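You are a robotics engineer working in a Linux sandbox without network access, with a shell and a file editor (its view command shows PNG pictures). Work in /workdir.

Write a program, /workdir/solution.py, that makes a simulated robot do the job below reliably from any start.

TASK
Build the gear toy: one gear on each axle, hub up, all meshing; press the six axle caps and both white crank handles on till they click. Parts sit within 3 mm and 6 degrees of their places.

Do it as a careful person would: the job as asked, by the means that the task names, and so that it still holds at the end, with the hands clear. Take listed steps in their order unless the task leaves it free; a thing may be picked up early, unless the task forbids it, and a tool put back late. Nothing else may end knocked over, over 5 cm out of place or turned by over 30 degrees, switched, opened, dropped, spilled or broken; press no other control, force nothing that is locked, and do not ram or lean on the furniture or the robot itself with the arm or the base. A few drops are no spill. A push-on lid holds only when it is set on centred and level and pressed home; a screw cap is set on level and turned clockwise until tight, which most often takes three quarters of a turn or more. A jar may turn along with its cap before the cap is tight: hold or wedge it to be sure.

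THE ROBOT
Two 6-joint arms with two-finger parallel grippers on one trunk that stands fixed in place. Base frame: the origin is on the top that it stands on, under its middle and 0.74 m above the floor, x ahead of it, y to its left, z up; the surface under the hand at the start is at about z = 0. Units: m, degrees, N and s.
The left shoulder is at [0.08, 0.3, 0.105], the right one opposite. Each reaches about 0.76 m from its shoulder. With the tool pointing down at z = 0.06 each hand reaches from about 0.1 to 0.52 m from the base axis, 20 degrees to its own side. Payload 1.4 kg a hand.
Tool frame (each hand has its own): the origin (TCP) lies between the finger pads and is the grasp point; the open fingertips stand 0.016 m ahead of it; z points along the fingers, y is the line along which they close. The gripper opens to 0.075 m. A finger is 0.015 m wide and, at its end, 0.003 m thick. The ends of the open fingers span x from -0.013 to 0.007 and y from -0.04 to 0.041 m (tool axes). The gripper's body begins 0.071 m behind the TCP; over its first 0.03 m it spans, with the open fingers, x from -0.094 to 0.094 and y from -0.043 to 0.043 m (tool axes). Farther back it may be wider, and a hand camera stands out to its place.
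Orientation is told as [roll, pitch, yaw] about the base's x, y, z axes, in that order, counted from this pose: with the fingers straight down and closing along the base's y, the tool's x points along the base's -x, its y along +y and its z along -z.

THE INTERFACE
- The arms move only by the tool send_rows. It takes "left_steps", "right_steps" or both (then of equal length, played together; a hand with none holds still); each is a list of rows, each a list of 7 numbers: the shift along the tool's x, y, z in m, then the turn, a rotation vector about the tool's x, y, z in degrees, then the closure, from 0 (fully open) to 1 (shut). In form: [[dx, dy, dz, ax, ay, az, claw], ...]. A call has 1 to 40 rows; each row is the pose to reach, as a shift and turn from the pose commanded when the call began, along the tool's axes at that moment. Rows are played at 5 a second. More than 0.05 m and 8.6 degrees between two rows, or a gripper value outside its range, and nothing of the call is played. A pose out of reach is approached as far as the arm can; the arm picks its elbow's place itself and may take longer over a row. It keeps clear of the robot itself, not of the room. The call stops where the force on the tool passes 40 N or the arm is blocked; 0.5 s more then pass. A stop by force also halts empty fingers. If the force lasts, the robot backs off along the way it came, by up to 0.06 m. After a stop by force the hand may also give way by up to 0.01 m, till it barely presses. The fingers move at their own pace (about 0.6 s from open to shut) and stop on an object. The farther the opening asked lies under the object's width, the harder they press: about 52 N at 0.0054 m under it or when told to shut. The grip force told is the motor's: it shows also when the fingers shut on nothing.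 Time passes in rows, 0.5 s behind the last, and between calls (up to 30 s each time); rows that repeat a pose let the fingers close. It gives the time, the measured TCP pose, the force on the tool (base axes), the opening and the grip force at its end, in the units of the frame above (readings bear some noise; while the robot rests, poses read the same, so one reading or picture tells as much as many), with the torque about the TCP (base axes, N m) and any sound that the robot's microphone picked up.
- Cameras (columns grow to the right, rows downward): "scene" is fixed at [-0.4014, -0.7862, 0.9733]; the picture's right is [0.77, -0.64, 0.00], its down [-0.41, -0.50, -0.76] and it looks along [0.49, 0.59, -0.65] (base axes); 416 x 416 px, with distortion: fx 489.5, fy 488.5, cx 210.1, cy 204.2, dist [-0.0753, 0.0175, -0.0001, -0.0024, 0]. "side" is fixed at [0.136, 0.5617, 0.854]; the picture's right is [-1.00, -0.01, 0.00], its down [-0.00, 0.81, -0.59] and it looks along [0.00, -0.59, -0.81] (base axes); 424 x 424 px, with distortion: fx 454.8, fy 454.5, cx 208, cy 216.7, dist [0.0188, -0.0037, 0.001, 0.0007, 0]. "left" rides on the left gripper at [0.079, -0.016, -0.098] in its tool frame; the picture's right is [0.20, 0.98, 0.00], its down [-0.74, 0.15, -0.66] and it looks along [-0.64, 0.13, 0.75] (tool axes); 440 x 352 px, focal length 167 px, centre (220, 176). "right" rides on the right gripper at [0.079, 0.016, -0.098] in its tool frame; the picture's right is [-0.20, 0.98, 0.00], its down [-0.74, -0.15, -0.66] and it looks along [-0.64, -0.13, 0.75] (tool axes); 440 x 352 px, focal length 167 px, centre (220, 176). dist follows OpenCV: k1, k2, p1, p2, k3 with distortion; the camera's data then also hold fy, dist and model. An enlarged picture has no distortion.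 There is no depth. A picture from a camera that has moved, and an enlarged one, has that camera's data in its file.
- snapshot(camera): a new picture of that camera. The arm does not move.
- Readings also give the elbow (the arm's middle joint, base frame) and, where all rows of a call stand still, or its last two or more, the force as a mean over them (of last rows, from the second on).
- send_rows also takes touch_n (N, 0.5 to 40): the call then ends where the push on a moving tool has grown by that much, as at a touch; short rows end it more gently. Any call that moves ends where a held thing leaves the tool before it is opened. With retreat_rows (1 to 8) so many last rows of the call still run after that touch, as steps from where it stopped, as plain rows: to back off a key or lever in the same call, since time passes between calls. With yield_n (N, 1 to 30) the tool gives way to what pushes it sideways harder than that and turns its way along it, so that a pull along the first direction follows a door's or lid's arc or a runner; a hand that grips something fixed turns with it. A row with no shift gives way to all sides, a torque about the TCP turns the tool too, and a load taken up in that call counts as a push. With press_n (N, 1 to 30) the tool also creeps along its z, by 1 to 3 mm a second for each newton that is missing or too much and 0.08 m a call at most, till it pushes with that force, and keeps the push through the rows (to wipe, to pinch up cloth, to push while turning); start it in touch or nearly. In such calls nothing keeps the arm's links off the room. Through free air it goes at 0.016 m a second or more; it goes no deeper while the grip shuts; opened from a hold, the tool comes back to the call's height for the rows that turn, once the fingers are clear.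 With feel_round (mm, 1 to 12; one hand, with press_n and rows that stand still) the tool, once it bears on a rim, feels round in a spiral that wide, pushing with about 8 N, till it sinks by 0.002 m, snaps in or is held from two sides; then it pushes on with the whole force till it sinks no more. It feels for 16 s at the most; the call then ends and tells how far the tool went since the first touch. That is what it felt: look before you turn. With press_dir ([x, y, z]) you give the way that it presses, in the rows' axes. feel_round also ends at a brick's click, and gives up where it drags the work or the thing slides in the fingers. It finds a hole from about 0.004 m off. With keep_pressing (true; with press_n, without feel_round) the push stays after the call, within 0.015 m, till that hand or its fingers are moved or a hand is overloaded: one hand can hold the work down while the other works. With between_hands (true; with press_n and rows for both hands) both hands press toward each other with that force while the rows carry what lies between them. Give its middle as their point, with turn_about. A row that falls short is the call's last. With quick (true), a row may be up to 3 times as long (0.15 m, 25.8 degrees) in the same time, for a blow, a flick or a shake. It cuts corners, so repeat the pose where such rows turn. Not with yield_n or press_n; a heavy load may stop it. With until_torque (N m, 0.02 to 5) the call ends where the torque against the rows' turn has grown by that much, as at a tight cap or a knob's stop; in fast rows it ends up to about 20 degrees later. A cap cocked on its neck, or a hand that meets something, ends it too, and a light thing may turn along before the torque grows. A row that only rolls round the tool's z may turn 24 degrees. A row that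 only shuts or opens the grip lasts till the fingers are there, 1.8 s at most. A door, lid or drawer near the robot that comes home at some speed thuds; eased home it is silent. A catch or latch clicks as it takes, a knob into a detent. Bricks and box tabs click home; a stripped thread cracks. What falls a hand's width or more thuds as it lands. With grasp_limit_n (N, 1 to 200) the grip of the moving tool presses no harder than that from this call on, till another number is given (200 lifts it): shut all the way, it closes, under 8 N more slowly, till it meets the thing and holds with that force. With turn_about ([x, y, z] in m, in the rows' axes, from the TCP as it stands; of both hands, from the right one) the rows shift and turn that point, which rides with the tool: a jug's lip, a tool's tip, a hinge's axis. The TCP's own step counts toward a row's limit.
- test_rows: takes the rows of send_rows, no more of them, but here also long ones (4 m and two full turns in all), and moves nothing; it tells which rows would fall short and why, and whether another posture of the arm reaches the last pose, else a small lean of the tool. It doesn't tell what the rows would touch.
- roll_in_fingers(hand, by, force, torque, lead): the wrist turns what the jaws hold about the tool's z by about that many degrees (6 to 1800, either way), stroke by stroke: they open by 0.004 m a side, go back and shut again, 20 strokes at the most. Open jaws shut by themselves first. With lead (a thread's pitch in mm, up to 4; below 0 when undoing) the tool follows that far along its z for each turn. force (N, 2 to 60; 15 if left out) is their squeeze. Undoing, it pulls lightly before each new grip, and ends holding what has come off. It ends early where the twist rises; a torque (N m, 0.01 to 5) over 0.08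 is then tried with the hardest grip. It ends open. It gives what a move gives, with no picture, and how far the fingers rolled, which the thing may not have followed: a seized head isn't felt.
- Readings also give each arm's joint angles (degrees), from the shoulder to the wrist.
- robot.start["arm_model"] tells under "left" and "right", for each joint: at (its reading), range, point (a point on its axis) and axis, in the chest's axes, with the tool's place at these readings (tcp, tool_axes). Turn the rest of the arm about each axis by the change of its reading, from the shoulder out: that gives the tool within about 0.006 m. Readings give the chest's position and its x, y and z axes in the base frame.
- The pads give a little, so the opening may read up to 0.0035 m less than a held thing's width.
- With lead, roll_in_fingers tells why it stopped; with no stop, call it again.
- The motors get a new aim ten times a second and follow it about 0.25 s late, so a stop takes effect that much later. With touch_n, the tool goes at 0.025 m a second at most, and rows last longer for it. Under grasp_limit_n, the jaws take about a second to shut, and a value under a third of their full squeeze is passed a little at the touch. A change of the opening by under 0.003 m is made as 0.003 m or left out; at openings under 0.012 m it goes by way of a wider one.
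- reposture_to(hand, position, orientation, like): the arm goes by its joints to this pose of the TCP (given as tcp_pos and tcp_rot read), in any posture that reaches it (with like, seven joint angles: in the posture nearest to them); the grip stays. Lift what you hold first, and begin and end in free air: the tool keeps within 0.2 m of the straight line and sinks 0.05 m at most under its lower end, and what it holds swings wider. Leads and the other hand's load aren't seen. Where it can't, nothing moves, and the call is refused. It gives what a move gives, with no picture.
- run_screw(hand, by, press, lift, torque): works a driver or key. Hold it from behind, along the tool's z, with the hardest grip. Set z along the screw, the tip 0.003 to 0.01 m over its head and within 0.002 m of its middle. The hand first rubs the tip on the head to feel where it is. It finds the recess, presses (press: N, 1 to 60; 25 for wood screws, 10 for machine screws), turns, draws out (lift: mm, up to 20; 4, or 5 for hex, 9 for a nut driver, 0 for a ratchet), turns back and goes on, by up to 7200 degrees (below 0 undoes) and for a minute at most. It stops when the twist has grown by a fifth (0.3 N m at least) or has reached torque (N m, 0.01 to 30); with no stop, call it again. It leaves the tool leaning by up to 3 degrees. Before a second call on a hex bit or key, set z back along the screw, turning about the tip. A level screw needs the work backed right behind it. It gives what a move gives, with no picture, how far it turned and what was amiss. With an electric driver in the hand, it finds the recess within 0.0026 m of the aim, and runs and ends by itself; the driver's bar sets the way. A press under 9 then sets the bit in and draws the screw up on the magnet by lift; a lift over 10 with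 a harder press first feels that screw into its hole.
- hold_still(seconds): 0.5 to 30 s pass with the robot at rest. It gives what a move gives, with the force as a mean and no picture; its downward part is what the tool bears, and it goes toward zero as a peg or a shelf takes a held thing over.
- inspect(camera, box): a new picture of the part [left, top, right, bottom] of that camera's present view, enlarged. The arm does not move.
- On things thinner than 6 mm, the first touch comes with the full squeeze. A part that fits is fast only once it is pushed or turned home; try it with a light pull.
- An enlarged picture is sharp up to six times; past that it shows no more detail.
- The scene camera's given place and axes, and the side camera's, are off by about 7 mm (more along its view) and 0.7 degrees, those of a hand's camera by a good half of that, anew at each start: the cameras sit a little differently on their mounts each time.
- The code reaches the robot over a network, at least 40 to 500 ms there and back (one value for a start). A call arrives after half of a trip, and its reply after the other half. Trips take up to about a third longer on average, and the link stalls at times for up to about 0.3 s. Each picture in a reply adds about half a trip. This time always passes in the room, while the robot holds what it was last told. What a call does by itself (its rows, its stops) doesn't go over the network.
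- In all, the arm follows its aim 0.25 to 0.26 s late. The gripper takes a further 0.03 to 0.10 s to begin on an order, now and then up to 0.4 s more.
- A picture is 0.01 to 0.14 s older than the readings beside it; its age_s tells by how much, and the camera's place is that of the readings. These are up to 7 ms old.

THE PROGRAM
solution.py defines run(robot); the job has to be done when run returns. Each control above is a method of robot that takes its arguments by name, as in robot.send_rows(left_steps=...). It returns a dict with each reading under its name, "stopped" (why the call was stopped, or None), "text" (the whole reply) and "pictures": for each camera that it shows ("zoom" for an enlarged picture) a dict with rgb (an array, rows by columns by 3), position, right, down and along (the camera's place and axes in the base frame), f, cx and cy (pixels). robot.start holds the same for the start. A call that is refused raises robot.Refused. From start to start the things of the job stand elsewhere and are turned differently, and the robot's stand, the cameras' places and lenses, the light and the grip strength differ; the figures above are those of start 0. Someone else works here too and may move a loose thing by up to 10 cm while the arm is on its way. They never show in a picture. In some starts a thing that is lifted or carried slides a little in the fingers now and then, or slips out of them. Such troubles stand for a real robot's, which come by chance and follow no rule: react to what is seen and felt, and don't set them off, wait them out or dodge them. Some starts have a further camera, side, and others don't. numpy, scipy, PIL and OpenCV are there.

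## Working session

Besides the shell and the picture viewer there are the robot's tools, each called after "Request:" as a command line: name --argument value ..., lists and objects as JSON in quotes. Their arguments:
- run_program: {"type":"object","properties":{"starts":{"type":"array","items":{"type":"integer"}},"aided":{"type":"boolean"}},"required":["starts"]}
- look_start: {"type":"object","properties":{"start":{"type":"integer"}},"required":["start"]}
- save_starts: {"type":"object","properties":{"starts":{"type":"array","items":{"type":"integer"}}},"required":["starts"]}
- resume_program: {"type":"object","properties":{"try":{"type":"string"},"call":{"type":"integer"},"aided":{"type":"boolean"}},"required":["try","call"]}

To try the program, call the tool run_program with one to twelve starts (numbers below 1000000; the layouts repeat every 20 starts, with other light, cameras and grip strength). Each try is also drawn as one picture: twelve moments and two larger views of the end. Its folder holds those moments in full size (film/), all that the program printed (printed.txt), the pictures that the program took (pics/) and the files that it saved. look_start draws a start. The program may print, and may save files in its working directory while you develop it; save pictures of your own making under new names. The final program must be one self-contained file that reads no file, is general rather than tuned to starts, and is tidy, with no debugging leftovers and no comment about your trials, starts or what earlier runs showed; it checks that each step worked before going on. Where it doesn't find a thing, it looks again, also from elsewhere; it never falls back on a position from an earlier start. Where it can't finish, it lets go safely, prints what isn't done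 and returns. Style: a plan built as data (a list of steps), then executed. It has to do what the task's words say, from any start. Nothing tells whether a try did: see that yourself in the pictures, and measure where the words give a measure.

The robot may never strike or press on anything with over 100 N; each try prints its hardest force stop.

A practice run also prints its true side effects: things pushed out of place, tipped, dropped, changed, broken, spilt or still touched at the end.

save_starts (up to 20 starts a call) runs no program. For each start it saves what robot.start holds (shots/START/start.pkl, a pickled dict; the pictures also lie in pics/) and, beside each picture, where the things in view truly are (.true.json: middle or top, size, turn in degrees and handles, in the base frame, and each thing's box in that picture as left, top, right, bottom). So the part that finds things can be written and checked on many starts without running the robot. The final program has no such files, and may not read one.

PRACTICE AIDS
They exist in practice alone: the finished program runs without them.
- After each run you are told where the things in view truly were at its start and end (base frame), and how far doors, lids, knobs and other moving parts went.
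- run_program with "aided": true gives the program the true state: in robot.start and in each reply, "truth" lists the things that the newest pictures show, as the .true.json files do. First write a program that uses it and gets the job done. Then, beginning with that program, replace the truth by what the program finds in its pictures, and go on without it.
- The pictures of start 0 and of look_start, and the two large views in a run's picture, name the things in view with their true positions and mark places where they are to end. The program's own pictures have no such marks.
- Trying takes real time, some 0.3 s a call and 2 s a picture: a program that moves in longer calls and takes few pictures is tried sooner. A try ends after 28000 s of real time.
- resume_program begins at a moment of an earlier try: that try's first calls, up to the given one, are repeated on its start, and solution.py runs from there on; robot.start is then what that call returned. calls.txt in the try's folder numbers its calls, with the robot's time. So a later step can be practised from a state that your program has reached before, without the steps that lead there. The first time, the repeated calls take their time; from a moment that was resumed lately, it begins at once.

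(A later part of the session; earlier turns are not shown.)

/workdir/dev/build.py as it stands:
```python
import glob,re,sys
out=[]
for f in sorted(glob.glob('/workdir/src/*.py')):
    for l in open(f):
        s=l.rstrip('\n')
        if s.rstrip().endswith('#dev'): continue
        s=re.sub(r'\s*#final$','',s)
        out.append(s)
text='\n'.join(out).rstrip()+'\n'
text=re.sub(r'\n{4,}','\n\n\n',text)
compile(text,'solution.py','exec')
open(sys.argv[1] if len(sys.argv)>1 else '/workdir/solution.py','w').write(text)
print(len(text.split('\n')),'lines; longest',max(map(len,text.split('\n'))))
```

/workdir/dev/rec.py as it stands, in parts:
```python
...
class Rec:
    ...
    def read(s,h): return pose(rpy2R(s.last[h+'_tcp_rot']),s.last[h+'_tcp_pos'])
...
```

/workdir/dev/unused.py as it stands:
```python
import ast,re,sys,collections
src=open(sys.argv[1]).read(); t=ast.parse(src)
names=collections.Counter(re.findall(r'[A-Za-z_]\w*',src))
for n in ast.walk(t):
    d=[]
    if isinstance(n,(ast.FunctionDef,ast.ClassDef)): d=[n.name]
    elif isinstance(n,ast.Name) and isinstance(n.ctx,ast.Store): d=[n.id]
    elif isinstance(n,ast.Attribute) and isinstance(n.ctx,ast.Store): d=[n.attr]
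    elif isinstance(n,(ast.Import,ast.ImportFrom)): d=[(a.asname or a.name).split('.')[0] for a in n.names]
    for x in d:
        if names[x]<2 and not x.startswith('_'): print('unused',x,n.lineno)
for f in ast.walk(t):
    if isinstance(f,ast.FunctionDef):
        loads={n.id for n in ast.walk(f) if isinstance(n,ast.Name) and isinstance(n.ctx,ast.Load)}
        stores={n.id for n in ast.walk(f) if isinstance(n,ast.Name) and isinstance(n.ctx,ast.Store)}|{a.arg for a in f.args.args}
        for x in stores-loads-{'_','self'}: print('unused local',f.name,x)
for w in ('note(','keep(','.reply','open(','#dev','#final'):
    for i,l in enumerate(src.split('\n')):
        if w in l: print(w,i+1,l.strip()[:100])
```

```bash
cd /workdir; sed -n 1,59p src/d_vision.py; cat src/a_math.py | head -40
```

```text
# ---------------------------------------------------------------- fitting shapes to pictures

OPPONENT_COLOURS = np.array([[1 / 3, 1 / 3, 1 / 3], [0.7, -0.7, 0.0], [0.4, 0.4, -0.8]], np.float32)
DIRECTIONS = 8


@dataclass
class Colour:
    hue: float
    tolerance: float
    palest: float
    richest: float = 2.0

    def share_in(self, hsv):
        hue, saturation, value = np.moveaxis(hsv, -1, 0)
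        inside = np.minimum(saturation - self.palest, self.richest - saturation)
        return (np.abs(wrapped(hue - self.hue, 360)) <= self.tolerance) * np.clip(inside / 0.08 + 0.5, 0, 1) * (value > 0.06)


class View:
    """A picture, and the place of its camera."""

    def __init__(self, picture, camera):
        self.rgb = np.asarray(picture["rgb"])
        self.f = float(picture["f"])
        self.centre = np.array([picture["cx"], picture["cy"]], float) - 0.5
        self.camera = camera
        self.size = np.array(self.rgb.shape[1::-1])
        self.covered = np.zeros(self.rgb.shape[:2], np.uint8)
        self.tones = cv2.GaussianBlur(self.rgb.astype(np.float32) @ OPPONENT_COLOURS.T, (0, 0), 0.7)
        self.grain = 1.5 * float(np.median(np.linalg.norm(self.tones[::3, 2:] - self.tones[::3, :-2], axis=2))) / 2

    @property
    def eye(self):
        return self.camera[:3, 3]

    def project(self, points):
        local = apply(inverse(self.camera), points)
        depth = np.maximum(local[..., 2], 1e-3)
        return self.centre + self.f * local[..., :2] / depth[..., None], depth

    def rays(self, pixels):
        flat = (np.asarray(pixels, float) - self.centre) / self.f
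        return unit(np.concatenate([flat, np.ones_like(flat[..., :1])], -1) @ self.camera[:3, :3].T)

    def on_plane(self, pixels, height):
        rays = self.rays(pixels)
        return self.eye + rays * ((height - self.eye[2]) / np.minimum(rays[..., 2], -1e-3))[..., None]

    def cover(self, hulls):
        """Marks the picture as hidden behind these convex bodies."""
        mask = np.zeros_like(self.covered)
        for corners in hulls:
            pixels = np.round(np.clip(self.project(corners)[0], -9000, 9000)).astype(np.int32)
            cv2.fillConvexPoly(mask, cv2.convexHull(pixels), 1)
        self.covered |= cv2.dilate(mask, np.ones((7, 7), np.uint8))

"""Builds the gear toy: six gears on their axles, then the axle caps, then the crank handles."""
import contextlib
import copy
import functools
import itertools
import re
from dataclasses import dataclass

import cv2
import numpy as np
from scipy.optimize import least_squares
from scipy.spatial import ConvexHull

MM = 1e-3
DEG = np.pi / 180
X, Y, Z = np.eye(3)
HANDS = ("left", "right")
TOOL_DOWN = np.diag([-1.0, 1.0, -1.0])


# ---------------------------------------------------------------- rigid motions

def unit(v):
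    v = np.asarray(v, float)
    return v / np.maximum(np.linalg.norm(v, axis=-1, keepdims=True), 1e-12)


def rot(vector):
    return cv2.Rodrigues(np.asarray(vector, float).reshape(3, 1))[0]


def rot_vector(R):
    return cv2.Rodrigues(np.ascontiguousarray(R))[0].ravel()


def rot_between(a, b):
    """The smallest rotation that takes the unit vector a to the unit vector b."""
    axis = np.cross(a, b)
    if np.linalg.norm(axis) < 1e-9:
        return np.eye(3) if a @ b > 0 else rot(np.pi * unit(np.cross(a, X if abs(a[0]) < 0.9 else Y)))
```

```bash
cd /workdir; cat src/j_scout.py
```

```text
# ---------------------------------------------------------------- getting about and looking

LIFT = -np.eye(6)[1]  # the turn of the shoulder that raises the hand
# Where the hand goes to search the bench: degrees toward the other arm, reach, height, tilt and turn of the wrist.
LOOKOUTS = [(-12, 0.40, 0.19, 16, 0), (35, 0.40, 0.17, 16, 0), (62, 0.30, 0.14, 5, 0), (72, 0.21, 0.13, 0, 0),
            (40, 0.23, 0.145, 0, -60), (25, 0.22, 0.135, 0, 0), (-20, 0.24, 0.15, 3, 0)]
FURTHER_LOOKOUTS = [(50, 0.46, 0.17, 30, 0), (12, 0.47, 0.17, 30, 0), (10, 0.33, 0.15, 5, 0), (45, 0.29, 0.14, 0, 0),
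                    (-32, 0.36, 0.2, 15, 0), (-35, 0.24, 0.15, 0, 85)]
LOOKOUT_PLAY = (5, 0.015, 0.008, 4, 10)
LIKENESSES = (0.55, 0.49, 0.45)  # asked of a find, in one search of the bench after another
LIKENESS_IN_PLACE = 0.4  # asked of a part that is seen again where it was


def in_sight(distance):
    """The point of the tool's frame that lies so far in front of the camera, clear of the fingers."""
    return np.array([0.079 - 0.25 * distance, 0, 0.96 * distance - 0.098])


class Scout:
    """Moves the arms over the bench and keeps the picture of it up to date."""

    def __init__(self, bench):
        self.bench, self.arms = bench, bench.arms
        self.busy = None  # the arm that is not at rest
        self.unfound = {}  # of each kind, how many parts the last search left missing
        self.chance = np.random.default_rng(0)

    # -- getting about

    @staticmethod
    def posture(arm, inward, reach, height, tilt, turn=0):
        q = arm.joints(arm.aimed(arm.around_shoulder(inward, reach, height), tilt * DEG, -arm.side * turn * DEG))
        return np.clip(q, *(arm.linkage.limits + [DEG, -DEG]).T)

    def park(self):
        if self.busy:
            self.travel(self.busy, self.posture(self.busy, *REST))
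            self.busy = None

    def engage(self, arm):
        if self.busy is not arm:
            self.park()
        self.busy = arm

    def travel(self, arm, goal):
        """Goes to these joint angles, at a height that clears the toy wherever it stands."""
        self.engage(arm)
        points = gripper_model(round(arm.gap, 3))[0]
        points = np.vstack([points, arm.load.outline]) if arm.load else points
        top = max([BOARD_LEVEL + AXLE_TOP * MM] + [part.outline[:, 2].max() for part in self.bench.mounted_parts()])
        solids = Solids(self.bench.things() + [slab(pose(p=Z * (top + 5 * MM)), (4000, 4000, 0))])

        def raised(q):
            return next(q + LIFT * lift for lift in np.arange(61) * DEG
                        if apply(arm.place(q + LIFT * lift), points)[:, 2].min() > top + 16 * MM or lift > 1)

        def clear(stations):
            return all(solids.distances(apply(arm.place(q), points)).min() > 10 * MM
                       for a, b in zip(stations, stations[1:])
                       for q in np.linspace(a, b, 2 + int(np.abs((b - a) * [3, 3, 2, 1.5, 1.5, 0.7]).max() / 0.15)))

        ends = np.array([raised(arm.goal), raised(goal)])
        for lift, via in itertools.product(np.arange(0, 36, 3) * DEG, range(3)):
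            start, end = ends + LIFT * lift
            stations = [start, start, [start, np.r_[end[0], start[1:]], np.r_[start[0], end[1:]]][via], end, end]
            if clear(stations) and not arm.shortfalls(arm.through(*stations, goal)):
                if arm.adrift:
                    arm.move(start)
                    arm.anchor()
                arm.move(*stations, goal, pace=0.6 if arm.load else 0.9)
                return
        raise Trouble(f"the {arm.name} arm finds no free way")

    def venture(self, arm, goal):
        """Travels as far as the robot lets it; a picture can be taken from wherever that is."""
        with contextlib.suppress(Trouble):
            self.travel(arm, goal)

    def go_look(self, arm, point):
        """Brings the camera near a point."""
        self.venture(arm, arm.joints(arm.least_tilted(point, range(12, 45, 8), in_sight(0.19))))

    # -- calibration

    def viewpoints(self, arm, point, count):
        """Postures that look at a point and differ as much as they can, in a handy order."""
        choices = []
        for distance, tilt, spin, aside in itertools.product((0.2, 0.25), (0, 12, 25, 38), range(-70, 71, 35), (-0.05, 0.05)):
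            T = arm.aimed(point + Y * aside, tilt * DEG, spin * DEG, in_sight(distance))
            if T[2, 3] > 0.105 and arm.linkage.margin(arm.joints(T)) > 4 * DEG:
                choices.append(arm.joints(T))
        chosen = [min(choices, key=lambda q: np.abs(q - arm.q).max())]
        while len(chosen) < min(count, len(choices)):
            chosen.append(max(choices, key=lambda q: np.linalg.norm((q - chosen) * [3, 2, 2, 1, 1.5, 0.6], axis=1).min()))
        tour = [chosen.pop(0)]
        while chosen:
            tour.append(chosen.pop(np.abs(chosen - tour[-1]).max(1).argmin()))
        return tour

    def sightings_of_base(self, arm):
        """From several postures: the joint angles, and the tool's pose on the base as the camera sees it."""
        sightings = []
        self.locate_base(arm)
        for q in self.viewpoints(arm, self.bench.base[:3, 3], 7):
            with contextlib.suppress(Trouble):
                arm.move(q)
            view = arm.look()
            found = self.find_base(view)
            if found.share > 0.6:
                views = [view, arm.look(found.position, 2)]
                self.bench.base = fit(self.bench.toy_shape(), found.pose, views, spread(20, 6), (4, 3, 2)).pose
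                sightings.append((arm, arm.q, inverse(self.bench.base) @ arm.tool))
            note("  sighting", arm.name, found.share, found.position / MM, heading(found.pose[:3, 0]) / DEG, level=2)  #dev
        return sightings

    def explain(self, sightings):
        """Sets the arms' errors and the base's pose that best explain the sightings. Tells how far off each remains."""
        flat = pose(rot(Z * heading(self.bench.base[:3, 0])), [*self.bench.base[:2, 3], BOARD_LEVEL])
        noise = np.array([0.6 * MM, 0.6 * MM, 0.35 * MM, 0.1 * DEG, 0.1 * DEG, 0.17 * DEG])

        def misses(x):
            for arm, errors in zip(self.arms, x[6:].reshape(2, -1)):
                arm.set_errors(errors * Arm.ERROR_SPREAD)
            self.bench.base = nudged(flat, x[:6] * [0.1, 0.1, 1.5 * MM, 0.4 * DEG, 0.4 * DEG, 1])
            return np.r_[x, np.ravel([difference(arm.place(q), self.bench.base @ T) / noise for arm, q, T in sightings])]

        unknowns = 6 + 2 * len(Arm.ERROR_SPREAD)
        solution = least_squares(misses, np.zeros(unknowns), loss="soft_l1", f_scale=2.5).x
        return np.sqrt((misses(solution)[unknowns:].reshape(-1, 6) ** 2).mean(1))

    def sight_and_explain(self):
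        """Tells whether enough sightings by both arms agree."""
        sightings = []
        for arm in self.arms:
            arm.set_errors(np.zeros(len(Arm.ERROR_SPREAD)))
            sightings += self.sightings_of_base(arm)
            self.park()
        if not sightings:
            return False
        misses = self.explain(sightings)
        note("calibration", misses, self.bench.base[:3, 3] / MM, self.bench.base[:3, 2] / DEG)  #dev
        good = [sighting for sighting, miss in zip(sightings, misses) if miss < 3]
        if min(sum(sighting[0] is arm for sighting in good) for arm in self.arms) < 5 or len(good) < len(sightings) - 2:
            return False
        self.explain(good)
        return True

    def calibrate(self):
        """Measures where the cameras and hands truly are, with the toy's base as the target."""
        for arm in self.arms:
            arm.anchor()
            for tilt in (12, 25, 0):
                with contextlib.suppress(Trouble):
                    arm.move(self.posture(arm, *REST[:3], tilt))
                if arm.find_mount():
                    break
        for _ in range(4):
            with contextlib.suppress(Trouble):
                if self.sight_and_explain():
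                    return
        raise Trouble("the toy's base is not found, or the hands' cameras do not agree on where it is")

    # -- the toy

    def find_base(self, view):
        """The base's pose in a wide view, from its axles and the gears on them."""
        bench, shape = self.bench, self.bench.toy_shape()
        gears = [step for step in bench.mounted if step.kind.teeth]
        marks = [(point, range(len(gears), len(AXLES))) for point in brass_places(view) if len(gears) < len(AXLES) - 1]
        if gears:
            plan = bench_plan(view, BOARD_LEVEL + DISC_TOP * MM)
            marks += [(point, [step.axle]) for step in gears for point in likely_places(step.kind, plan)]

        def best(guesses):
            fits = [fit(shape, guess, [view], spread(20, 6), (24, 16, 10, 6, 4, 3)) for guess in guesses]
            return max(fits, key=lambda found: found.support, default=Fit(np.eye(4)))

        found = best(base_guesses(marks) + ([] if bench.base is None else [bench.base]))
        guesses = found.pose @ axis_turns([0] if gears else [0, np.pi])
        return max((shaken(shape, best([guess]), [view], spread(20, 6), 9 * MM, 0.7) for guess in guesses), key=merit)

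    def locate_base(self, arm):
        """Finds the base wherever it stands."""
        for x, y, distance in ((0.38, 0, 0.27), (0.36, 0.1, 0.27), (0.36, -0.08, 0.24), (0.45, 0, 0.25), (0.3, 0, 0.25)):
            self.venture(arm, arm.joints(arm.aimed(np.array([x, y * arm.side, BOARD_LEVEL]), 24 * DEG, 0, in_sight(distance))))
            view = arm.look()
            found = self.find_base(view)
            note("locate base", found.share, found.support, found.position / MM, heading(found.pose[:3, 0]) / DEG)  #dev
            if found.share > 0.55 and found.support > 60:
                views = [view, arm.look(found.position, 2)]
                self.bench.base = fit(self.bench.toy_shape(), found.pose, views, spread(20, 6), (4, 3, 2)).pose
                return
        raise Trouble("the toy's base is not to be seen")

    def check_base(self, arm, close):
        """Refines the base's pose from where the arm is, with the help of a close view. Gives both views."""
        bench, shape = self.bench, self.bench.toy_shape()
        views = [arm.look((apply(arm.tool, Z * 0.03) + bench.base[:3, 3]) / 2, 1.6), close]
        doubt = spread((4, 4, 2), (0.5, 0.5, 1))
        found = shaken(shape, fit(shape, bench.base, views[:1], doubt, (14, 9, 6, 4)), views[:1], doubt, 5 * MM, 0.62)
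        note("  base", found.share, found.support, difference(found.pose, bench.base) / [MM, MM, MM, DEG, DEG, DEG], level=2)  #dev
        if found.share < 0.5:
            keep("base_lost", views, shape, found.pose)  #dev
            return None
        bench.base = fit(shape, found.pose, views, doubt, (5, 3, 2), anchor=bench.base).pose
        keep("base", views, shape, bench.base)  #dev
        return views

    def check_mounted(self, step, views):
        """Refines the turn of a mounted part, and tells how high above its seat it is; None if it does not show there."""
        bench, kind = self.bench, step.kind
        T = bench.base @ bench.mounted[step]
        others = [(other.kind.shape, bench.base @ place) for other, place in bench.mounted.items() if other != step]
        doubt = spread((0.4, 0.4, 3), (1, 1, 10))
        turns = np.arange(-2, 3) * 2 * np.pi / 5 / kind.teeth if kind.teeth else [0.0]
        found = max((fit(kind.shape, guess, views, doubt, (9, 6, 4, 3), others) for guess in T @ axis_turns(turns)), key=merit)
        note("  mounted", kind.name, found.share, found.support, difference(found.pose, T) / [MM, MM, MM, DEG, DEG, DEG], level=2)  #dev
        keep("mounted%d" % step.axle, views, kind.shape, found.pose)  #dev
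        if found.share < 0.4:
            return None
        yaw = heading((inverse(bench.base) @ found.pose)[:3, 0])
        bench.mounted[step] = pose(rot(Z * yaw), bench.mounted[step][:3, 3])
        return (found.position - T[:3, 3]) @ T[:3, 2]

    def is_seated(self, arm, step):
        """Whether a mounted part shows on its seat, from here or else from farther off."""
        for again in (False, True):
            middle = step.kind.middle(self.bench.base @ self.bench.mounted[step])
            if again:
                self.go_look(arm, middle)
            views = self.check_base(arm, arm.look_closely(middle, 0.55 * step.kind.size + 8 * MM))
            height = self.check_mounted(step, views) if views else None
            if height is not None and height < 2.5 * MM:
                return True
        return False

    # -- loose parts

    def examine(self, arm, kind, point, error, expected=None, least=LIKENESSES[0]):
        """The pose of such a part near the point, from a close look; None if there is none."""
        others = self.bench.screens(point, expected)
        turns = resting_turns(kind) + ([expected.pose[:3, :3]] if expected else [])
        view = arm.look_closely(point, 0.55 * kind.size + error)
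        found = recognise(kind, view, point, error, others, turns)
        if found.share < 0.3:
            keep("none", [view], kind.shape, found.pose)  #dev
            return None
        middle = kind.middle(found.pose)
        if np.linalg.norm(middle - point) > 4 * MM or found.share < 0.55:
            view = arm.look_closely(middle, 0.6 * kind.size + 4 * MM)
            found = max(fit(kind.shape, found.pose, [view], spread(6, 15), (8, 5, 3), others),
                        recognise(kind, view, middle, 6 * MM, others, turns), key=merit)
        if found.share > 0.42:
            found = shaken(kind.shape, found, [view], spread(6, 15), 2 * MM, 0.66, others)
        found = laid_flat(found, view, others) if kind is HANDLE else found
        keep("examine", [view], kind.shape, found.pose)  #dev
        middle = kind.middle(found.pose)
        least = LIKENESS_IN_PLACE if expected and np.linalg.norm((middle - point)[:2]) < 10 * MM else least
        note("  examine", kind.name, found.share, likeness(kind, found, view, others), middle / MM, found.axis, likeness(kind, found, view, others) > least, level=2)  #dev
        return found.pose if likeness(kind, found, view, others) > least and not self.is_mounted(kind, middle, view) else None

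    def missing(self, kind):
        count = 1 if kind.teeth else len(AXLES) if kind is CAP else sum(gear.crank for gear in GEARS)
        return count - sum(part.kind is kind for part in self.bench.loose + self.bench.mounted_parts())

    def is_mounted(self, kind, point, view):
        """Whether the line of sight to the point meets such a part on the toy."""
        sight = unit(point - view.eye)
        return any(np.linalg.norm(np.cross(part.middle - view.eye, sight)) < 14 * MM
                   for part in self.bench.mounted_parts() if part.kind is kind)

    def is_known(self, kind, point, view):
        return self.is_mounted(kind, point, view) or any(
            np.linalg.norm((part.middle - point) * [1, 1, 0.3]) < (1 if part.kind is kind else 0.6) * max(part.kind.radius, 0.016)
            for part in self.bench.loose + self.bench.mounted_parts())

    def look_around(self, arm, kinds, least=LIKENESSES[0]):
        """Adds the missing parts that the arm sees from where it is. Gives its views."""
        wide = arm.look()
        views = [arm.look(wide.eye + wide.rays(wide.size * [share, 0.25]), 2) for share in (0.25, 0.5, 0.75)]
        for view in views:
            plans = {height: bench_plan(view, MAT_TOP + height) for height in (3 * MM, 11 * MM)}
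            for kind in kinds:
                height = (12 if kind.teeth else 7) * MM
                for point in likely_places(kind, plans[11 * MM if kind.teeth else 3 * MM]) if self.missing(kind) else ():
                    point = self.bench.surface_point(view, point, height)
                    if not self.missing(kind) or self.is_known(kind, point, view):
                        continue
                    found = recognise(kind, view, point, (10 if kind is CAP else 20) * MM, tries=2, floor=point[2] - height)
                    if not self.is_known(kind, kind.middle(found.pose), view) and likeness(kind, found, view) > least - 0.25:
                        T = self.examine(arm, kind, kind.middle(found.pose), 8 * MM, least=least)
                        if T is not None and not self.is_known(kind, kind.middle(T), view):
                            self.bench.loose.append(Part(kind, T))
                            note("found", kind.name, kind.middle(T) / MM, T[:3, 2])  #dev
        return views

    def survey(self):
        """Finds the mat and all the parts."""
        views = []
        for arm, lookout in itertools.product(self.arms[::-1], LOOKOUTS):
            self.venture(arm, self.posture(arm, *lookout))
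            views += self.look_around(arm, GEARS + [HANDLE, CAP])
        self.unfound = {kind: self.missing(kind) for kind in GEARS + [HANDLE, CAP]}
        mat = find_mat(views)
        note("mat", mat.share, mat.position / MM, heading(mat.pose[:3, 0]) / DEG)  #dev
        self.bench.mat = pose(rot(Z * heading(mat.pose[:3, 0])), [*mat.position[:2], MAT_TOP])

    def tour(self):
        """Postures to search the whole bench from, a little different each time, beginning where the work is."""
        here = (self.busy or self.arms[0]).tool[:3, 3]
        lookouts = [(arm, lookout + self.chance.uniform(-1, 1, len(lookout)) * LOOKOUT_PLAY)
                    for arm in self.arms for lookout in LOOKOUTS + FURTHER_LOOKOUTS]
        lookouts.sort(key=lambda pair: (pair[0] is not self.busy, np.linalg.norm(pair[0].around_shoulder(*pair[1][:3]) - here)))
        return [(arm, self.posture(arm, *lookout)) for arm, lookout in lookouts]

    def parts_of(self, kind):
        """The loose parts of a kind. One that has gone missing is looked for near the hand; if none is left, everywhere."""
        def known():
            return [part for part in self.bench.loose if part.kind is kind]

        def search(arm, q, least=LIKENESSES[0]):
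            self.venture(arm, q)
            self.look_around(arm, [kind], least)

        if self.missing(kind) > self.unfound.get(kind, 0) and self.busy:
            search(self.busy, self.busy.goal + LIFT * 8 * DEG * (self.busy.tool[2, 3] < 0.15))
        for least in LIKENESSES:
            for arm, q in self.tour():
                if not known():
                    search(arm, q, least)
        self.unfound[kind] = self.missing(kind)
        return known()

    def look_anew(self, parts):
        """Forgets these parts, and looks at their places from close by."""
        for part in parts:
            self.bench.loose.remove(part)
            arm = min(self.arms, key=lambda arm: abs(np.linalg.norm(part.middle - arm.linkage.foot) - self.chance.uniform(0.3, 0.45)))
            self.go_look(arm, part.middle)
            self.look_around(arm, [part.kind])

    def check_load(self, arm, doubt=((1, 0.5, 1), (1, 2, 1)), also=None):
        """Measures how the part sits in the fingers. Gives the view, which may also show some point."""
        kind = arm.load.kind
        if not kind.fills(arm.gap, inverse(arm.load.pose)):
            raise Trouble(f"the {kind.name} is not in the fingers")
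        middle = apply(arm.tool, arm.load.middle)
        toward = np.zeros(3) if also is None else unit(also - middle) * 8 * MM
        close = arm.look_closely(middle + toward, 0.55 * kind.size + 2 * MM + np.linalg.norm(toward))
        view, tool = close.uncovered(), arm.tool
        T, others = tool @ arm.load.pose, [(Hulls(finger_pieces(arm.gap)), tool), *self.bench.screens(middle)]
        found = fit(kind.shape, T, [view], spread(*doubt, tool[:3, :3]), (14, 9, 6, 4, 3), others)
        if found.share < 0.55:
            turns = [rot(tool[:3, 1] * angle) @ T[:3, :3] for angle in np.arange(-40, 41, 5) * DEG]
            found = max(found, recognise(kind, view, kind.middle(T), 10 * MM, others, turns), key=merit)
        keep("load", [view], kind.shape, found.pose)  #dev
        note("  load", found.share, found.support, arm.gap / MM, difference(inverse(tool) @ found.pose, arm.load.pose) / [MM, MM, MM, DEG, DEG, DEG], level=2)  #dev
        if found.share < 0.35:
            raise Trouble(f"the {kind.name} does not show in the fingers")
        arm.load.pose = inverse(tool) @ found.pose
        return close
```

```bash
cd /workdir; cat src/k_build.py
```

```text
# ---------------------------------------------------------------- handling the parts

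HOVER = 4 * MM
HELD_PRESS, FINGERTIP_PRESS = 24, 32  # N; a part slides in the fingers under more than the first
ROUNDS = 24  # of taking a part, for one step
FAILED_COST, REFUSED_COST = 8, 30  # of a grasp that went wrong, and of one that the robot cannot take up


def gripped(kind, T):
    """A part's pose in the tool's frame once the fingers have centred it."""
    by_its_ends = abs(T[1, 2]) > 0.7
    axis, across = (Y * np.sign(T[1, 2]), X) if by_its_ends else (unit(T[:3, 2] * [1, 0, 1]), Y)
    R = rot_between(T[:3, 2], axis) @ T[:3, :3] if kind.teeth else np.c_[np.cross(across, axis), across, axis]
    return pose(R, kind.middle(T) * [1, 0, 1] - axis * kind.height / 2)


def lowest_fingertip(tool, gap):
    return apply(tool, finger_rings(gap)[:, 0].reshape(-1, 3))[:, 2].min()


class Builder:
    """Carries out steps."""

    def __init__(self, scout, errors):
        self.scout, self.bench, self.errors = scout, scout.bench, errors
        self.grasp = None  # the one that is being tried
        self.clicks = 0  # as many as the hand had heard before it set the latest part on

    def carry_out(self, step):
        """Tells whether the step got done."""
        troubled = False
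        for _ in range(ROUNDS):
            try:
                if troubled:
                    self.recover()
                troubled = False
                if step not in self.bench.mounted:
                    parts = self.scout.parts_of(step.kind)
                    if not parts:
                        print(f"No {step.kind.name} is to be seen.")
                        break
                    self.advance(step, parts)
                if step in self.bench.mounted:
                    self.confirm(step)
                    return True
            except self.errors as trouble:
                print(f"{step}: {trouble}")  #final
                note("TROUBLE", step, trouble)  #dev
                troubled = True
                if self.grasp:
                    self.grasp.arm.shunned.append((self.grasp.tool, FAILED_COST))
            finally:
                self.grasp = None
        self.bench.mounted.pop(step, None)
        return False

    def advance(self, step, parts):
        """Takes one of the parts to the step's seat, or to a layover on the way there."""
        route = best_route(self.bench, parts, step)
        if route is None or route.part.tries > 2:
            return self.scout.look_anew([route.part] if route else parts)
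        route.part.tries += 1
        self.take(route)
        if self.choose(route.arm, route.stops).site.seat:
            self.mount(route.arm, step)
        else:
            self.put_down(route.arm)

    def recover(self):
        """Lifts the hand that was at work clear, and puts down what it holds."""
        arm = self.scout.busy
        if not arm:
            return
        with contextlib.suppress(Trouble):
            arm.relax()
        if arm.gap < 4 * MM:
            arm.load = None
        lowest = apply(arm.tool, arm.load.outline)[:, 2].min() if arm.load else lowest_fingertip(arm.tool, arm.gap)
        if lowest < 0.09:
            arm.rise(min(0.09 - lowest, 0.04))
        if arm.load:
            part = Part(arm.load.kind, arm.tool @ arm.load.pose)
            stops = [(way[0], 3 * (1 - way[1].pose[2, 2])) for way in layovers(self.bench, part)]
            stops += [(site_at(self.bench, part, spot, arm.aimed(spot, 10 * DEG)[:3, :3] @ arm.load.pose[:3, :3]), 20)
                      for spot in free_spots(self.bench, part)]
            self.choose(arm, stops)
            self.put_down(arm)

    # -- taking and leaving

    def adopt(self, arm, options):
        """Settles on the cheapest grasp that the robot can take up. options lists grasps, each with the cost thereafter."""
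        self.scout.engage(arm)
        self.grasp = None
        for _ in range(8):
            grasp = cheapest(options())
            if not np.isfinite(grasp.cost):
                break
            if arm.can_work_at(grasp.tool, grasp.site.rise):
                self.grasp = grasp
                return grasp
            arm.shunned.append((grasp.tool, REFUSED_COST))
        raise Trouble(f"the {arm.name} hand finds no way to go on")

    def aim_at(self, route, near=None):
        """Chooses the grasp. Gives the tool's pose in it, and one from where the fingers go straight down to it."""
        part, site = route.part, PickSite(self.bench, route.part)
        holds = [(hold, cost) for hold, cost in zip(holds_for(part.kind), route.onward) if np.isfinite(cost)]
        grasp = self.adopt(route.arm, lambda: [(site.grasp(route.arm, hold, near), cost) for hold, cost in holds])
        tool = shifted(grasp.tool, part.pose[:3, 3] - site.pose[:3, 3])
        up = unit(Z - tool[:3, 1] * tool[2, 1])
        return tool, shifted(tool, up / up[2] * (part.outline[:, 2].max() - lowest_fingertip(tool, grasp.gap) + HOVER))

    def hover_over(self, route):
        """Brings the open fingers right above the part, by looking at it. Gives the poses of aim_at."""
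        arm, part, scout = route.arm, route.part, self.scout
        tool, hover = self.aim_at(route)
        arm.set_gap(self.grasp.gap)
        scout.travel(arm, arm.joints(hover) + LIFT * 4 * DEG)
        for attempt in range(5):
            T = scout.examine(arm, part.kind, part.middle, (12 if attempt == 0 else 4) * MM, part)
            if T is None:
                self.bench.loose.remove(part)
                raise Trouble(f"the {part.kind.name} is no longer where it was")
            part.pose = T
            tool, hover = self.aim_at(route, arm.goal)
            miss = apply(inverse(hover) @ arm.tool, FINGERTIP) - FINGERTIP
            turn = np.linalg.norm(difference(hover, arm.tool)[3:])
            note(" take", arm.name, miss / MM, turn / DEG, self.grasp.gap / MM, "tool z", tool[:3, 2], "cost", self.grasp.cost, "sag", (self.grasp.site.pose[2, 3] - part.pose[2, 3]) / MM)  #dev
            if abs(self.grasp.gap - arm.gap) > 2.5 * MM:
                arm.set_gap(self.grasp.gap)
            if attempt and np.linalg.norm(miss / [2 * MM, 1.3 * MM, 3.5 * MM]) < 1 and turn < 3 * DEG:
                break
            if np.linalg.norm(miss) > 45 * MM or turn > 20 * DEG:
                scout.travel(arm, arm.joints(hover) + LIFT * 4 * DEG)
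            arm.settle(hover)
        return tool, hover

    def take(self, route):
        arm, part, kind = route.arm, route.part, route.part.kind
        tool, hover = self.hover_over(route)
        shove = self.grasp.site.shove(tool)
        if shove.any():
            arm.glide(shifted(tool, Z * (MAT_TOP - 1.5 * MM)))
            tool, hover, part.pose = (shifted(T, shove) for T in (tool, hover, part.pose))
            arm.glide(shifted(tool, Z * (MAT_TOP - 1.5 * MM)), 1.5 * MM)
            note(" shove", (apply(arm.tool, FINGERTIP) - apply(tool, FINGERTIP)) / MM)  #dev
        arm.glide(tool)
        if arm.above(tool) > 1 * MM:
            note(" short", arm.above(tool) / MM)  #dev
            arm.glide(shifted(tool, -Z * min(arm.above(tool), 5 * MM)))
        note(" down", (apply(arm.tool, FINGERTIP) - apply(tool, FINGERTIP)) / MM)  #dev
        if arm.above(tool) > 5.5 * MM:
            arm.glide(hover)
            raise Trouble(f"the fingers do not get down around the {kind.name}")
        hold = inverse(part.pose) @ tool
        arm.set_gap(*np.linspace(arm.gap, kind.width_in(hold) - 8 * MM, 5)[1:], 0)
        note(" grip", arm.gap / MM, arm.reply[f"{arm.name}_grasp_force"])  #dev
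        if not kind.fills(arm.gap, hold):
            arm.set_gap(self.grasp.gap)
            arm.glide(hover)
            raise Trouble(f"the fingers did not close on the {kind.name}")
        self.bench.loose.remove(part)
        arm.load = Part(kind, gripped(kind, inverse(arm.tool) @ part.pose))
        arm.glide(shifted(tool, Z * self.bench.way_out(part)), 3 * MM)
        self.scout.check_load(arm, ((1.5, 0.5, 1.5), (1, 4, 1)))

    def choose(self, arm, stops):
        """Chooses where and how to leave the part, by the way it is held."""
        hold = inverse(arm.load.pose)
        grasp = self.adopt(arm, lambda: [(site.grasp(arm, hold, spare=(1.5 if site.seat else 3) * MM), cost) for site, cost in stops])
        note("leave", arm.name, "seat" if grasp.site.seat else "layover", grasp.site.pose[:3, 3] / MM, grasp.site.pose[:3, 2], "tool z", grasp.tool[:3, 2], "cost", grasp.cost)  #dev
        return grasp

    def let_go(self, arm, gap):
        """Opens the fingers and draws them up off the part, which is given back as it then lies."""
        part = Part(arm.load.kind, arm.tool @ arm.load.pose)
        with contextlib.suppress(Trouble):
            arm.relax()
        arm.set_gap(*np.linspace(arm.gap, gap, 4)[1:])
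        arm.load = None
        arm.rise(max(part.outline[:, 2].max() - lowest_fingertip(arm.tool, gap), 0) + 10 * MM)
        return part

    def put_down(self, arm):
        """Leaves the part at the chosen layover."""
        kind, grasp = arm.load.kind, self.grasp
        place = grasp.tool @ arm.load.pose
        self.scout.travel(arm, arm.joints(shifted(grasp.tool, Z * 22 * MM)))
        with contextlib.suppress(Trouble):
            self.scout.check_load(arm)
        if arm.gap < 4 * MM:
            raise Trouble(f"the {kind.name} has left the fingers")
        held = grasp.tool @ arm.load.pose
        tool = turned(grasp.tool, rot_between(held[:3, 2], place[:3, 2]), held[:3, 3])
        tool = shifted(tool, place[:3, 3] - held[:3, 3])
        arm.settle(shifted(tool, Z * 8 * MM))
        for depth in (5 * MM, 10 * MM):
            arm.glide(shifted(tool, -Z * depth), 1.5 * MM)
            note(" put", depth / MM, arm.above(tool) / MM)  #dev
            if arm.above(tool) > 3 * MM - depth:
                break
        part = self.let_go(arm, grasp.gap + (0 if kind.teeth else 8 * MM))
        arm.move(arm.goal + LIFT * 3 * DEG)
        T = self.scout.examine(arm, kind, part.middle, 15 * MM, part)
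        if T is not None:
            self.bench.loose.append(Part(kind, T))

    # -- mounting

    def go_over_seat(self, arm, step):
        tool = self.choose(arm, [(seat_site(self.bench, step), 0)]).tool
        self.scout.travel(arm, arm.joints(shifted(tool, Z * (step.kind.travel + HOVER))) + LIFT * 3 * DEG)

    def seated_tool(self, arm, step):
        """The tool pose, nearest to the present one, that has the held part on its seat."""
        seat, held = self.bench.seat(step), arm.tool @ arm.load.pose
        R = rot_between(held[:3, 2], seat[:3, 2]) @ held[:3, :3]
        if step.kind.teeth and self.bench.neighbours(step.axle):
            R = rot(seat[:3, 2] * wrapped(heading(seat[:3, 0]) - heading(R[:, 0]), 2 * np.pi / step.kind.teeth)) @ R
        return pose(R, seat[:3, 3]) @ inverse(arm.load.pose)

    def measure(self, arm, step):
        """Looks at the held part and at its seat. Tells whether the toy is where it was."""
        views = self.scout.check_base(arm, self.scout.check_load(arm, also=self.bench.seat(step)[:3, 3]))
        for gear in self.bench.bearing_on(step) if views else ():
            self.scout.check_mounted(gear, views)
        return views is not None

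    def line_up(self, arm, step):
        """Brings the held part's hole right above its axle or pin."""
        for attempt in range(7):
            if not self.measure(arm, step):
                self.scout.locate_base(arm)
                self.go_over_seat(arm, step)
                continue
            hover = shifted(self.seated_tool(arm, step), self.bench.base[:3, 2] * (step.kind.travel + HOVER))
            mouth = arm.load.pose[:3, 3]
            miss, turn = apply(arm.tool, mouth) - apply(hover, mouth), difference(arm.tool, hover)[3:]
            note(" line up", miss / MM, turn / DEG)  #dev
            close = np.linalg.norm(miss * [1, 1, 0.25]) < (0.6 + 0.2 * attempt) * MM and np.linalg.norm(turn) < 1.5 * DEG
            if close and arm.way is not None:
                return
            arm.settle(hover)
        raise Trouble(f"the {step.kind.name} does not come to rest above its seat")

    def mount(self, arm, step):
        kind, bench, self.clicks = step.kind, self.bench, arm.clicks
        self.go_over_seat(arm, step)
        for _ in range(3):
            self.line_up(arm, step)
            hover, seated = arm.place(arm.goal), self.seated_tool(arm, step)
            seated = shifted(hover, -Z * (hover[2, 3] - seated[2, 3]))
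            if (self.slide_on if kind.teeth else self.press_on)(arm, seated):
                break
            arm.relax()
            arm.glide(shifted(hover, Z * 3 * MM))
        else:
            raise Trouble(f"the {kind.name} does not go on")
        onto_base = inverse(bench.base)
        yaw = heading((onto_base @ arm.tool @ arm.load.pose)[:3, 0])
        bench.mounted[step] = pose(rot(Z * yaw), (onto_base @ bench.seat(step))[:3, 3])
        self.let_go(arm, self.grasp.gap)

    def confirm(self, step):
        """Makes sure of a part that was set on: a gear has to show on its seat, the others have to have clicked."""
        arm, kind = self.scout.busy, step.kind
        note("MOUNTED", step, arm.clicks - self.clicks)  #dev
        for _ in range(3):
            if not kind.teeth and arm.clicks > self.clicks:
                return
            if not self.scout.is_seated(arm, step):
                del self.bench.mounted[step]
                raise Trouble(f"the {kind.name} does not sit on its seat")
            if kind.teeth:
                return
            self.press_home(arm, step)
        if arm.clicks == self.clicks:
            print(f"{step}: it is pressed down, but no click was heard.")

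    def slide_on(self, arm, seated):
        """Lowers a gear over its axle. Tells whether it went all the way."""
        travel, mouth = arm.load.kind.travel, arm.load.pose[:3, 3]
        for goal, step, most in ((travel - 12 * MM, 1.5 * MM, travel - 4 * MM), (-6 * MM, 2.5 * MM, 4 * MM)):
            arm.glide(shifted(seated, Z * goal), step)
            note(" slide", goal / MM, arm.above(seated, mouth) / MM, (apply(arm.tool, FINGERTIP) - apply(arm.place(arm.goal), FINGERTIP)) / MM, np.array(arm.reply[f"{arm.name}_wrist_force"]))  #dev
            if arm.above(seated, mouth) > most:
                return False
        return True

    @staticmethod
    def press(arm, point, forces):
        """Presses down at a point of the tool with one force after another. Tells whether there was a click.

        A slanted wrist is too weak to press straight down; it also leans along its fingers.
        """
        clicks, slant = arm.clicks, arm.tool[:3, 2] * [1, 1, 0]
        way = unit(slant) * np.clip(1.7 * (np.linalg.norm(slant) - 0.45), 0, 0.45) - Z
        with contextlib.suppress(Trouble):
            for force in forces:
                if arm.clicks == clicks and arm.above(arm.place(arm.goal), point) > -20 * MM:
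                    arm.push(way * force, point)
                    note(" press", force, (apply(arm.tool, point) - apply(arm.place(arm.goal), point)) / MM, np.array(arm.reply[f"{arm.name}_wrist_force"]), arm.clicks - clicks)  #dev
        return arm.clicks > clicks

    def press_on(self, arm, seated):
        """Sets a cap or a handle on its tip and presses till it clicks. Tells whether its hole found the tip."""
        travel, mouth = arm.load.kind.travel, arm.load.pose[:3, 3]
        arm.glide(shifted(seated, Z * (travel - 6 * MM)), 1.0 * MM)
        if self.press(arm, mouth, (2, 4, 6)):
            return True
        note(" on tip", arm.above(seated, mouth) / MM)  #dev
        if arm.above(seated, mouth) > travel - 2.5 * MM:
            return False
        self.press(arm, mouth, range(8, HELD_PRESS + 1, 2))
        return True

    def press_home(self, arm, step):
        """Presses a part that has not clicked yet down with the edge of the shut fingers."""
        top = apply(self.bench.base @ self.bench.mounted[step], Z * step.kind.height)
        edge = FINGERTIP + X * FINGERTIP_HALF_WIDTH * 0.8
        tool = arm.least_tilted(top, range(8, 50, 5), edge)
        self.scout.travel(arm, arm.joints(shifted(tool, Z * 15 * MM)))
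        arm.set_gap(0)
        for _ in range(2):
            arm.settle(shifted(tool, Z * 6 * MM))
            self.scout.check_base(arm, arm.look_closely(top, 25 * MM))
            top = apply(self.bench.base @ self.bench.mounted[step], Z * step.kind.height)
            tool = shifted(tool, top - apply(tool, edge))
        arm.glide(tool, 1.0 * MM)
        self.press(arm, edge, range(2, FINGERTIP_PRESS + 1, 2))
        arm.relax()
        arm.rise(15 * MM)
        arm.set_gap(step.kind.width + 8 * MM)

    def finish(self):
        """Leaves both hands empty and clear of the toy."""
        for _ in range(3):
            with contextlib.suppress(*self.errors):
                self.recover()
                self.scout.park()
                return
        arm = self.scout.busy
        if arm and arm.load:
            arm.set_gap(OPEN)


# ---------------------------------------------------------------- the plan

PLAN = ([Step(gear, axle) for axle, gear in enumerate(TRAIN)]
        + [Step(CAP, axle) for axle in range(len(AXLES))]
        + [Step(HANDLE, axle) for axle, gear in enumerate(TRAIN) if gear.crank])


def run(robot):
    scout = Scout(Bench([Arm(robot, hand) for hand in HANDS]))
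    builder = Builder(scout, (Trouble, robot.Refused))
    try:
        scout.calibrate()
        scout.survey()
        for step in PLAN:
            if not builder.carry_out(step):
                break
    except builder.errors as trouble:
        print(f"Stopped: {trouble}")
    builder.finish()
    left = [str(step) for step in PLAN if step not in scout.bench.mounted]
    print("Not done: " + ", ".join(left) if left else "The gear toy is built.")
```

```bash
cd /workdir; python - <<'E'
p='src/d_vision.py'
s=open(p).read()
a="self.grain = 1.5 * float(np.median(np.linalg.norm(self.tones[::3, 2:] - self.tones[::3, :-2], axis=2))) / 2"
b="self.grain = max(0.75 * float(np.median(np.linalg.norm(self.tones[::3, 2:] - self.tones[::3, :-2], axis=2))), 0.01)"
assert s.count(a)==1
open(p,'w').write(s.replace(a,b))
E
cd dev; python build.py /tmp/x.py; python unused.py /tmp/x.py; python build.py; python -m pyflakes ../solution.py 2>&1 | head; grep -n "#dev\|note(\|keep(\|open(\|pickle\|truth" ../solution.py | head; cp ../solution.py final_021.py; diff final_018.py final_021.py
```

```text
2239 lines; longest 137
2239 lines; longest 137
python3.13: No module named pyflakes
331c331
<         self.grain = 1.5 * float(np.median(np.linalg.norm(self.tones[::3, 2:] - self.tones[::3, :-2], axis=2))) / 2
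---
>         self.grain = max(0.75 * float(np.median(np.linalg.norm(self.tones[::3, 2:] - self.tones[::3, :-2], axis=2))), 0.01)
909c909
<                 raise Trouble(f"the {self.name} arm was stopped")
---
>                 raise Trouble(f"the {self.name} arm was stopped: {reply['stopped'] or 'out of reach'}")
1319d1318
< OPENINGS = ((8 * MM, 0.0), (4.5 * MM, 1.0))  # the play between the open fingers and the part, and its cost
1389,1390c1388,1392
<     def __init__(self, part, obstacles, seat=False, off_mat=(0, 0, 0)):
<         self.kind, self.pose, self.seat, self.off_mat = part.kind, squared(part.kind, part.pose), seat, np.array(off_mat)
---
>     # The play between the open fingers and the part, how far the fingers stay short of the hold, and what that costs.
>     APPROACHES = [(8 * MM, 0, 0.0), (4.5 * MM, 0, 1.0)]
> 
>     def __init__(self, part, obstacles, seat=False):
>         self.kind, self.pose, self.seat = part.kind, squared(part.kind, part.pose), seat
1395,1397c1397,1399
<     def shove(self, tool):
<         """How far the open fingers have to push the part from the mat's edge, so that both get down beside it."""
<         return self.off_mat * 14 * MM * (abs(tool[:3, 1] @ self.off_mat) > 0.7)
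---
>     def clearances(self, tool, gap):
>         points, room = gripper_model(gap)
>         return (self.solids.distances(apply(tool, points)) - room).min(1)
1401,1404c1403
<         points, room = gripper_model(gap)
<         clearances = (self.solids.distances(apply(tool, points)) - room).min(1)
<         if self.shove(tool).any():
<             clearances[MAT] = 0
---
>         clearances = self.clearances(tool, gap)
1427c1426
<         for k, (play, extra) in itertools.product(np.argsort(costs)[:14], OPENINGS):
---
>         for k, (play, short, extra) in itertools.product(np.argsort(costs)[:14], self.APPROACHES):
1429,1431c1428,1430
<                 gap = self.kind.width_in(hold) + play
<                 cost = costs[k] + extra + self.crowding(shifted(tools[k], Z * spare), gap)
<                 best = Grasp(cost, arm, tools[k], gap, self) if cost < best.cost else best
---
>                 tool, gap = shifted(tools[k], -tools[k][:3, 2] * short), self.kind.width_in(hold) + play
>                 cost = costs[k] + extra + self.crowding(shifted(tool, Z * spare), gap)
>                 best = Grasp(cost, arm, tool, gap, self) if cost < best.cost else best
1438a1438,1457
> class PickSite(Site):
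>     """Where a loose part lies."""
> 
>     APPROACHES = Site.APPROACHES + [(4.5 * MM, 3.5 * MM, 6.0)]
> 
>     def __init__(self, bench, part):
>         at_rest, self.off_mat = bench.resting(part), bench.way_off_mat(part)
>         super().__init__(at_rest, bench.obstacles(without=part) + at_rest.prisms())
> 
>     def shove(self, tool):
>         """How far the open fingers have to push the part from the mat's edge, so that both get down beside it."""
>         return self.off_mat * 14 * MM * (abs(tool[:3, 1] @ self.off_mat) > 0.7)
> 
>     def clearances(self, tool, gap):
>         clearances = super().clearances(tool, gap)
>         if self.shove(tool).any():
>             clearances[MAT] = 0
>         return clearances
> 
> 
1444,1448d1462
< def pick_site(bench, part):
<     part_at_rest = bench.resting(part)
<     return Site(part_at_rest, bench.obstacles(without=part) + part_at_rest.prisms(), off_mat=bench.way_off_mat(part))
< 
< 
1505c1519
<     picking = {part: pick_site(bench, part).costs(bench.arms) + part.tries for part in parts}
---
>     picking = {part: PickSite(bench, part).costs(bench.arms) + part.tries for part in parts}
1525,1529c1539,1544
< # Where the hand goes to search the bench: degrees toward the other arm, reach, height and tilt.
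< LOOKOUTS = [(-12, 0.40, 0.19, 16), (35, 0.40, 0.17, 16), (62, 0.30, 0.14, 5), (72, 0.21, 0.13, 0),
<             (25, 0.22, 0.135, 0), (-20, 0.24, 0.15, 3)]
< FURTHER_LOOKOUTS = [(50, 0.46, 0.17, 30), (12, 0.47, 0.17, 30), (10, 0.33, 0.15, 5), (45, 0.29, 0.14, 0), (-32, 0.36, 0.2, 15)]
< LOOKOUT_PLAY = (5, 0.015, 0.008, 4)
---
> # Where the hand goes to search the bench: degrees toward the other arm, reach, height, tilt and turn of the wrist.
> LOOKOUTS = [(-12, 0.40, 0.19, 16, 0), (35, 0.40, 0.17, 16, 0), (62, 0.30, 0.14, 5, 0), (72, 0.21, 0.13, 0, 0),
>             (40, 0.23, 0.145, 0, -60), (25, 0.22, 0.135, 0, 0), (-20, 0.24, 0.15, 3, 0)]
> FURTHER_LOOKOUTS = [(50, 0.46, 0.17, 30, 0), (12, 0.47, 0.17, 30, 0), (10, 0.33, 0.15, 5, 0), (45, 0.29, 0.14, 0, 0),
>                     (-32, 0.36, 0.2, 15, 0), (-35, 0.24, 0.15, 0, 85)]
> LOOKOUT_PLAY = (5, 0.015, 0.008, 4, 10)
1551,1552c1566,1567
<     def posture(arm, inward, reach, height, tilt):
<         q = arm.joints(arm.aimed(arm.around_shoulder(inward, reach, height), tilt * DEG))
---
>     def posture(arm, inward, reach, height, tilt, turn=0):
>         q = arm.joints(arm.aimed(arm.around_shoulder(inward, reach, height), tilt * DEG, -arm.side * turn * DEG))
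1593a1609,1613
>     def venture(self, arm, goal):
>         """Travels as far as the robot lets it; a picture can be taken from wherever that is."""
>         with contextlib.suppress(Trouble):
>             self.travel(arm, goal)
> 
1596c1616
<         self.travel(arm, arm.joints(arm.least_tilted(point, range(12, 45, 8), in_sight(0.19))))
---
>         self.venture(arm, arm.joints(arm.least_tilted(point, range(12, 45, 8), in_sight(0.19))))
1620c1640,1641
<             arm.move(q)
---
>             with contextlib.suppress(Trouble):
>                 arm.move(q)
1643a1665,1680
>     def sight_and_explain(self):
>         """Tells whether enough sightings by both arms agree."""
>         sightings = []
>         for arm in self.arms:
>             arm.set_errors(np.zeros(len(Arm.ERROR_SPREAD)))
>             sightings += self.sightings_of_base(arm)
>             self.park()
>         if not sightings:
>             return False
>         misses = self.explain(sightings)
>         good = [sighting for sighting, miss in zip(sightings, misses) if miss < 3]
>         if min(sum(sighting[0] is arm for sighting in good) for arm in self.arms) < 5 or len(good) < len(sightings) - 2:
>             return False
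>         self.explain(good)
>         return True
> 
1649c1686,1687
<                 arm.move(self.posture(arm, *REST[:3], tilt))
---
>                 with contextlib.suppress(Trouble):
>                     arm.move(self.posture(arm, *REST[:3], tilt))
1652,1663c1690,1694
<         for _ in range(3):
<             sightings = []
<             for arm in self.arms:
<                 arm.set_errors(np.zeros(len(Arm.ERROR_SPREAD)))
<                 sightings += self.sightings_of_base(arm)
<                 self.park()
<             misses = self.explain(sightings)
<             good = [sighting for sighting, miss in zip(sightings, misses) if miss < 3]
<             if min(sum(sighting[0] is arm for sighting in good) for arm in self.arms) >= 5 and len(good) > len(sightings) - 3:
<                 self.explain(good)
<                 return
<         raise Trouble("the hands' cameras do not agree on where the toy's base is")
---
>         for _ in range(4):
>             with contextlib.suppress(Trouble):
>                 if self.sight_and_explain():
>                     return
>         raise Trouble("the toy's base is not found, or the hands' cameras do not agree on where it is")
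1687c1718
<             self.travel(arm, arm.joints(arm.aimed(np.array([x, y * arm.side, BOARD_LEVEL]), 24 * DEG, 0, in_sight(distance))))
---
>             self.venture(arm, arm.joints(arm.aimed(np.array([x, y * arm.side, BOARD_LEVEL]), 24 * DEG, 0, in_sight(distance))))
1793c1824
<             self.travel(arm, self.posture(arm, *lookout))
---
>             self.venture(arm, self.posture(arm, *lookout))
1802c1833
<         lookouts = [(arm, lookout + self.chance.uniform(-1, 1, 4) * LOOKOUT_PLAY)
---
>         lookouts = [(arm, lookout + self.chance.uniform(-1, 1, len(lookout)) * LOOKOUT_PLAY)
1813,1815c1844,1845
<             with contextlib.suppress(Trouble):
<                 self.travel(arm, q)
<                 self.look_around(arm, [kind], least)
---
>             self.venture(arm, q)
>             self.look_around(arm, [kind], least)
1959c1989
<         part, site = route.part, pick_site(self.bench, route.part)
---
>         part, site = route.part, PickSite(self.bench, route.part)
```

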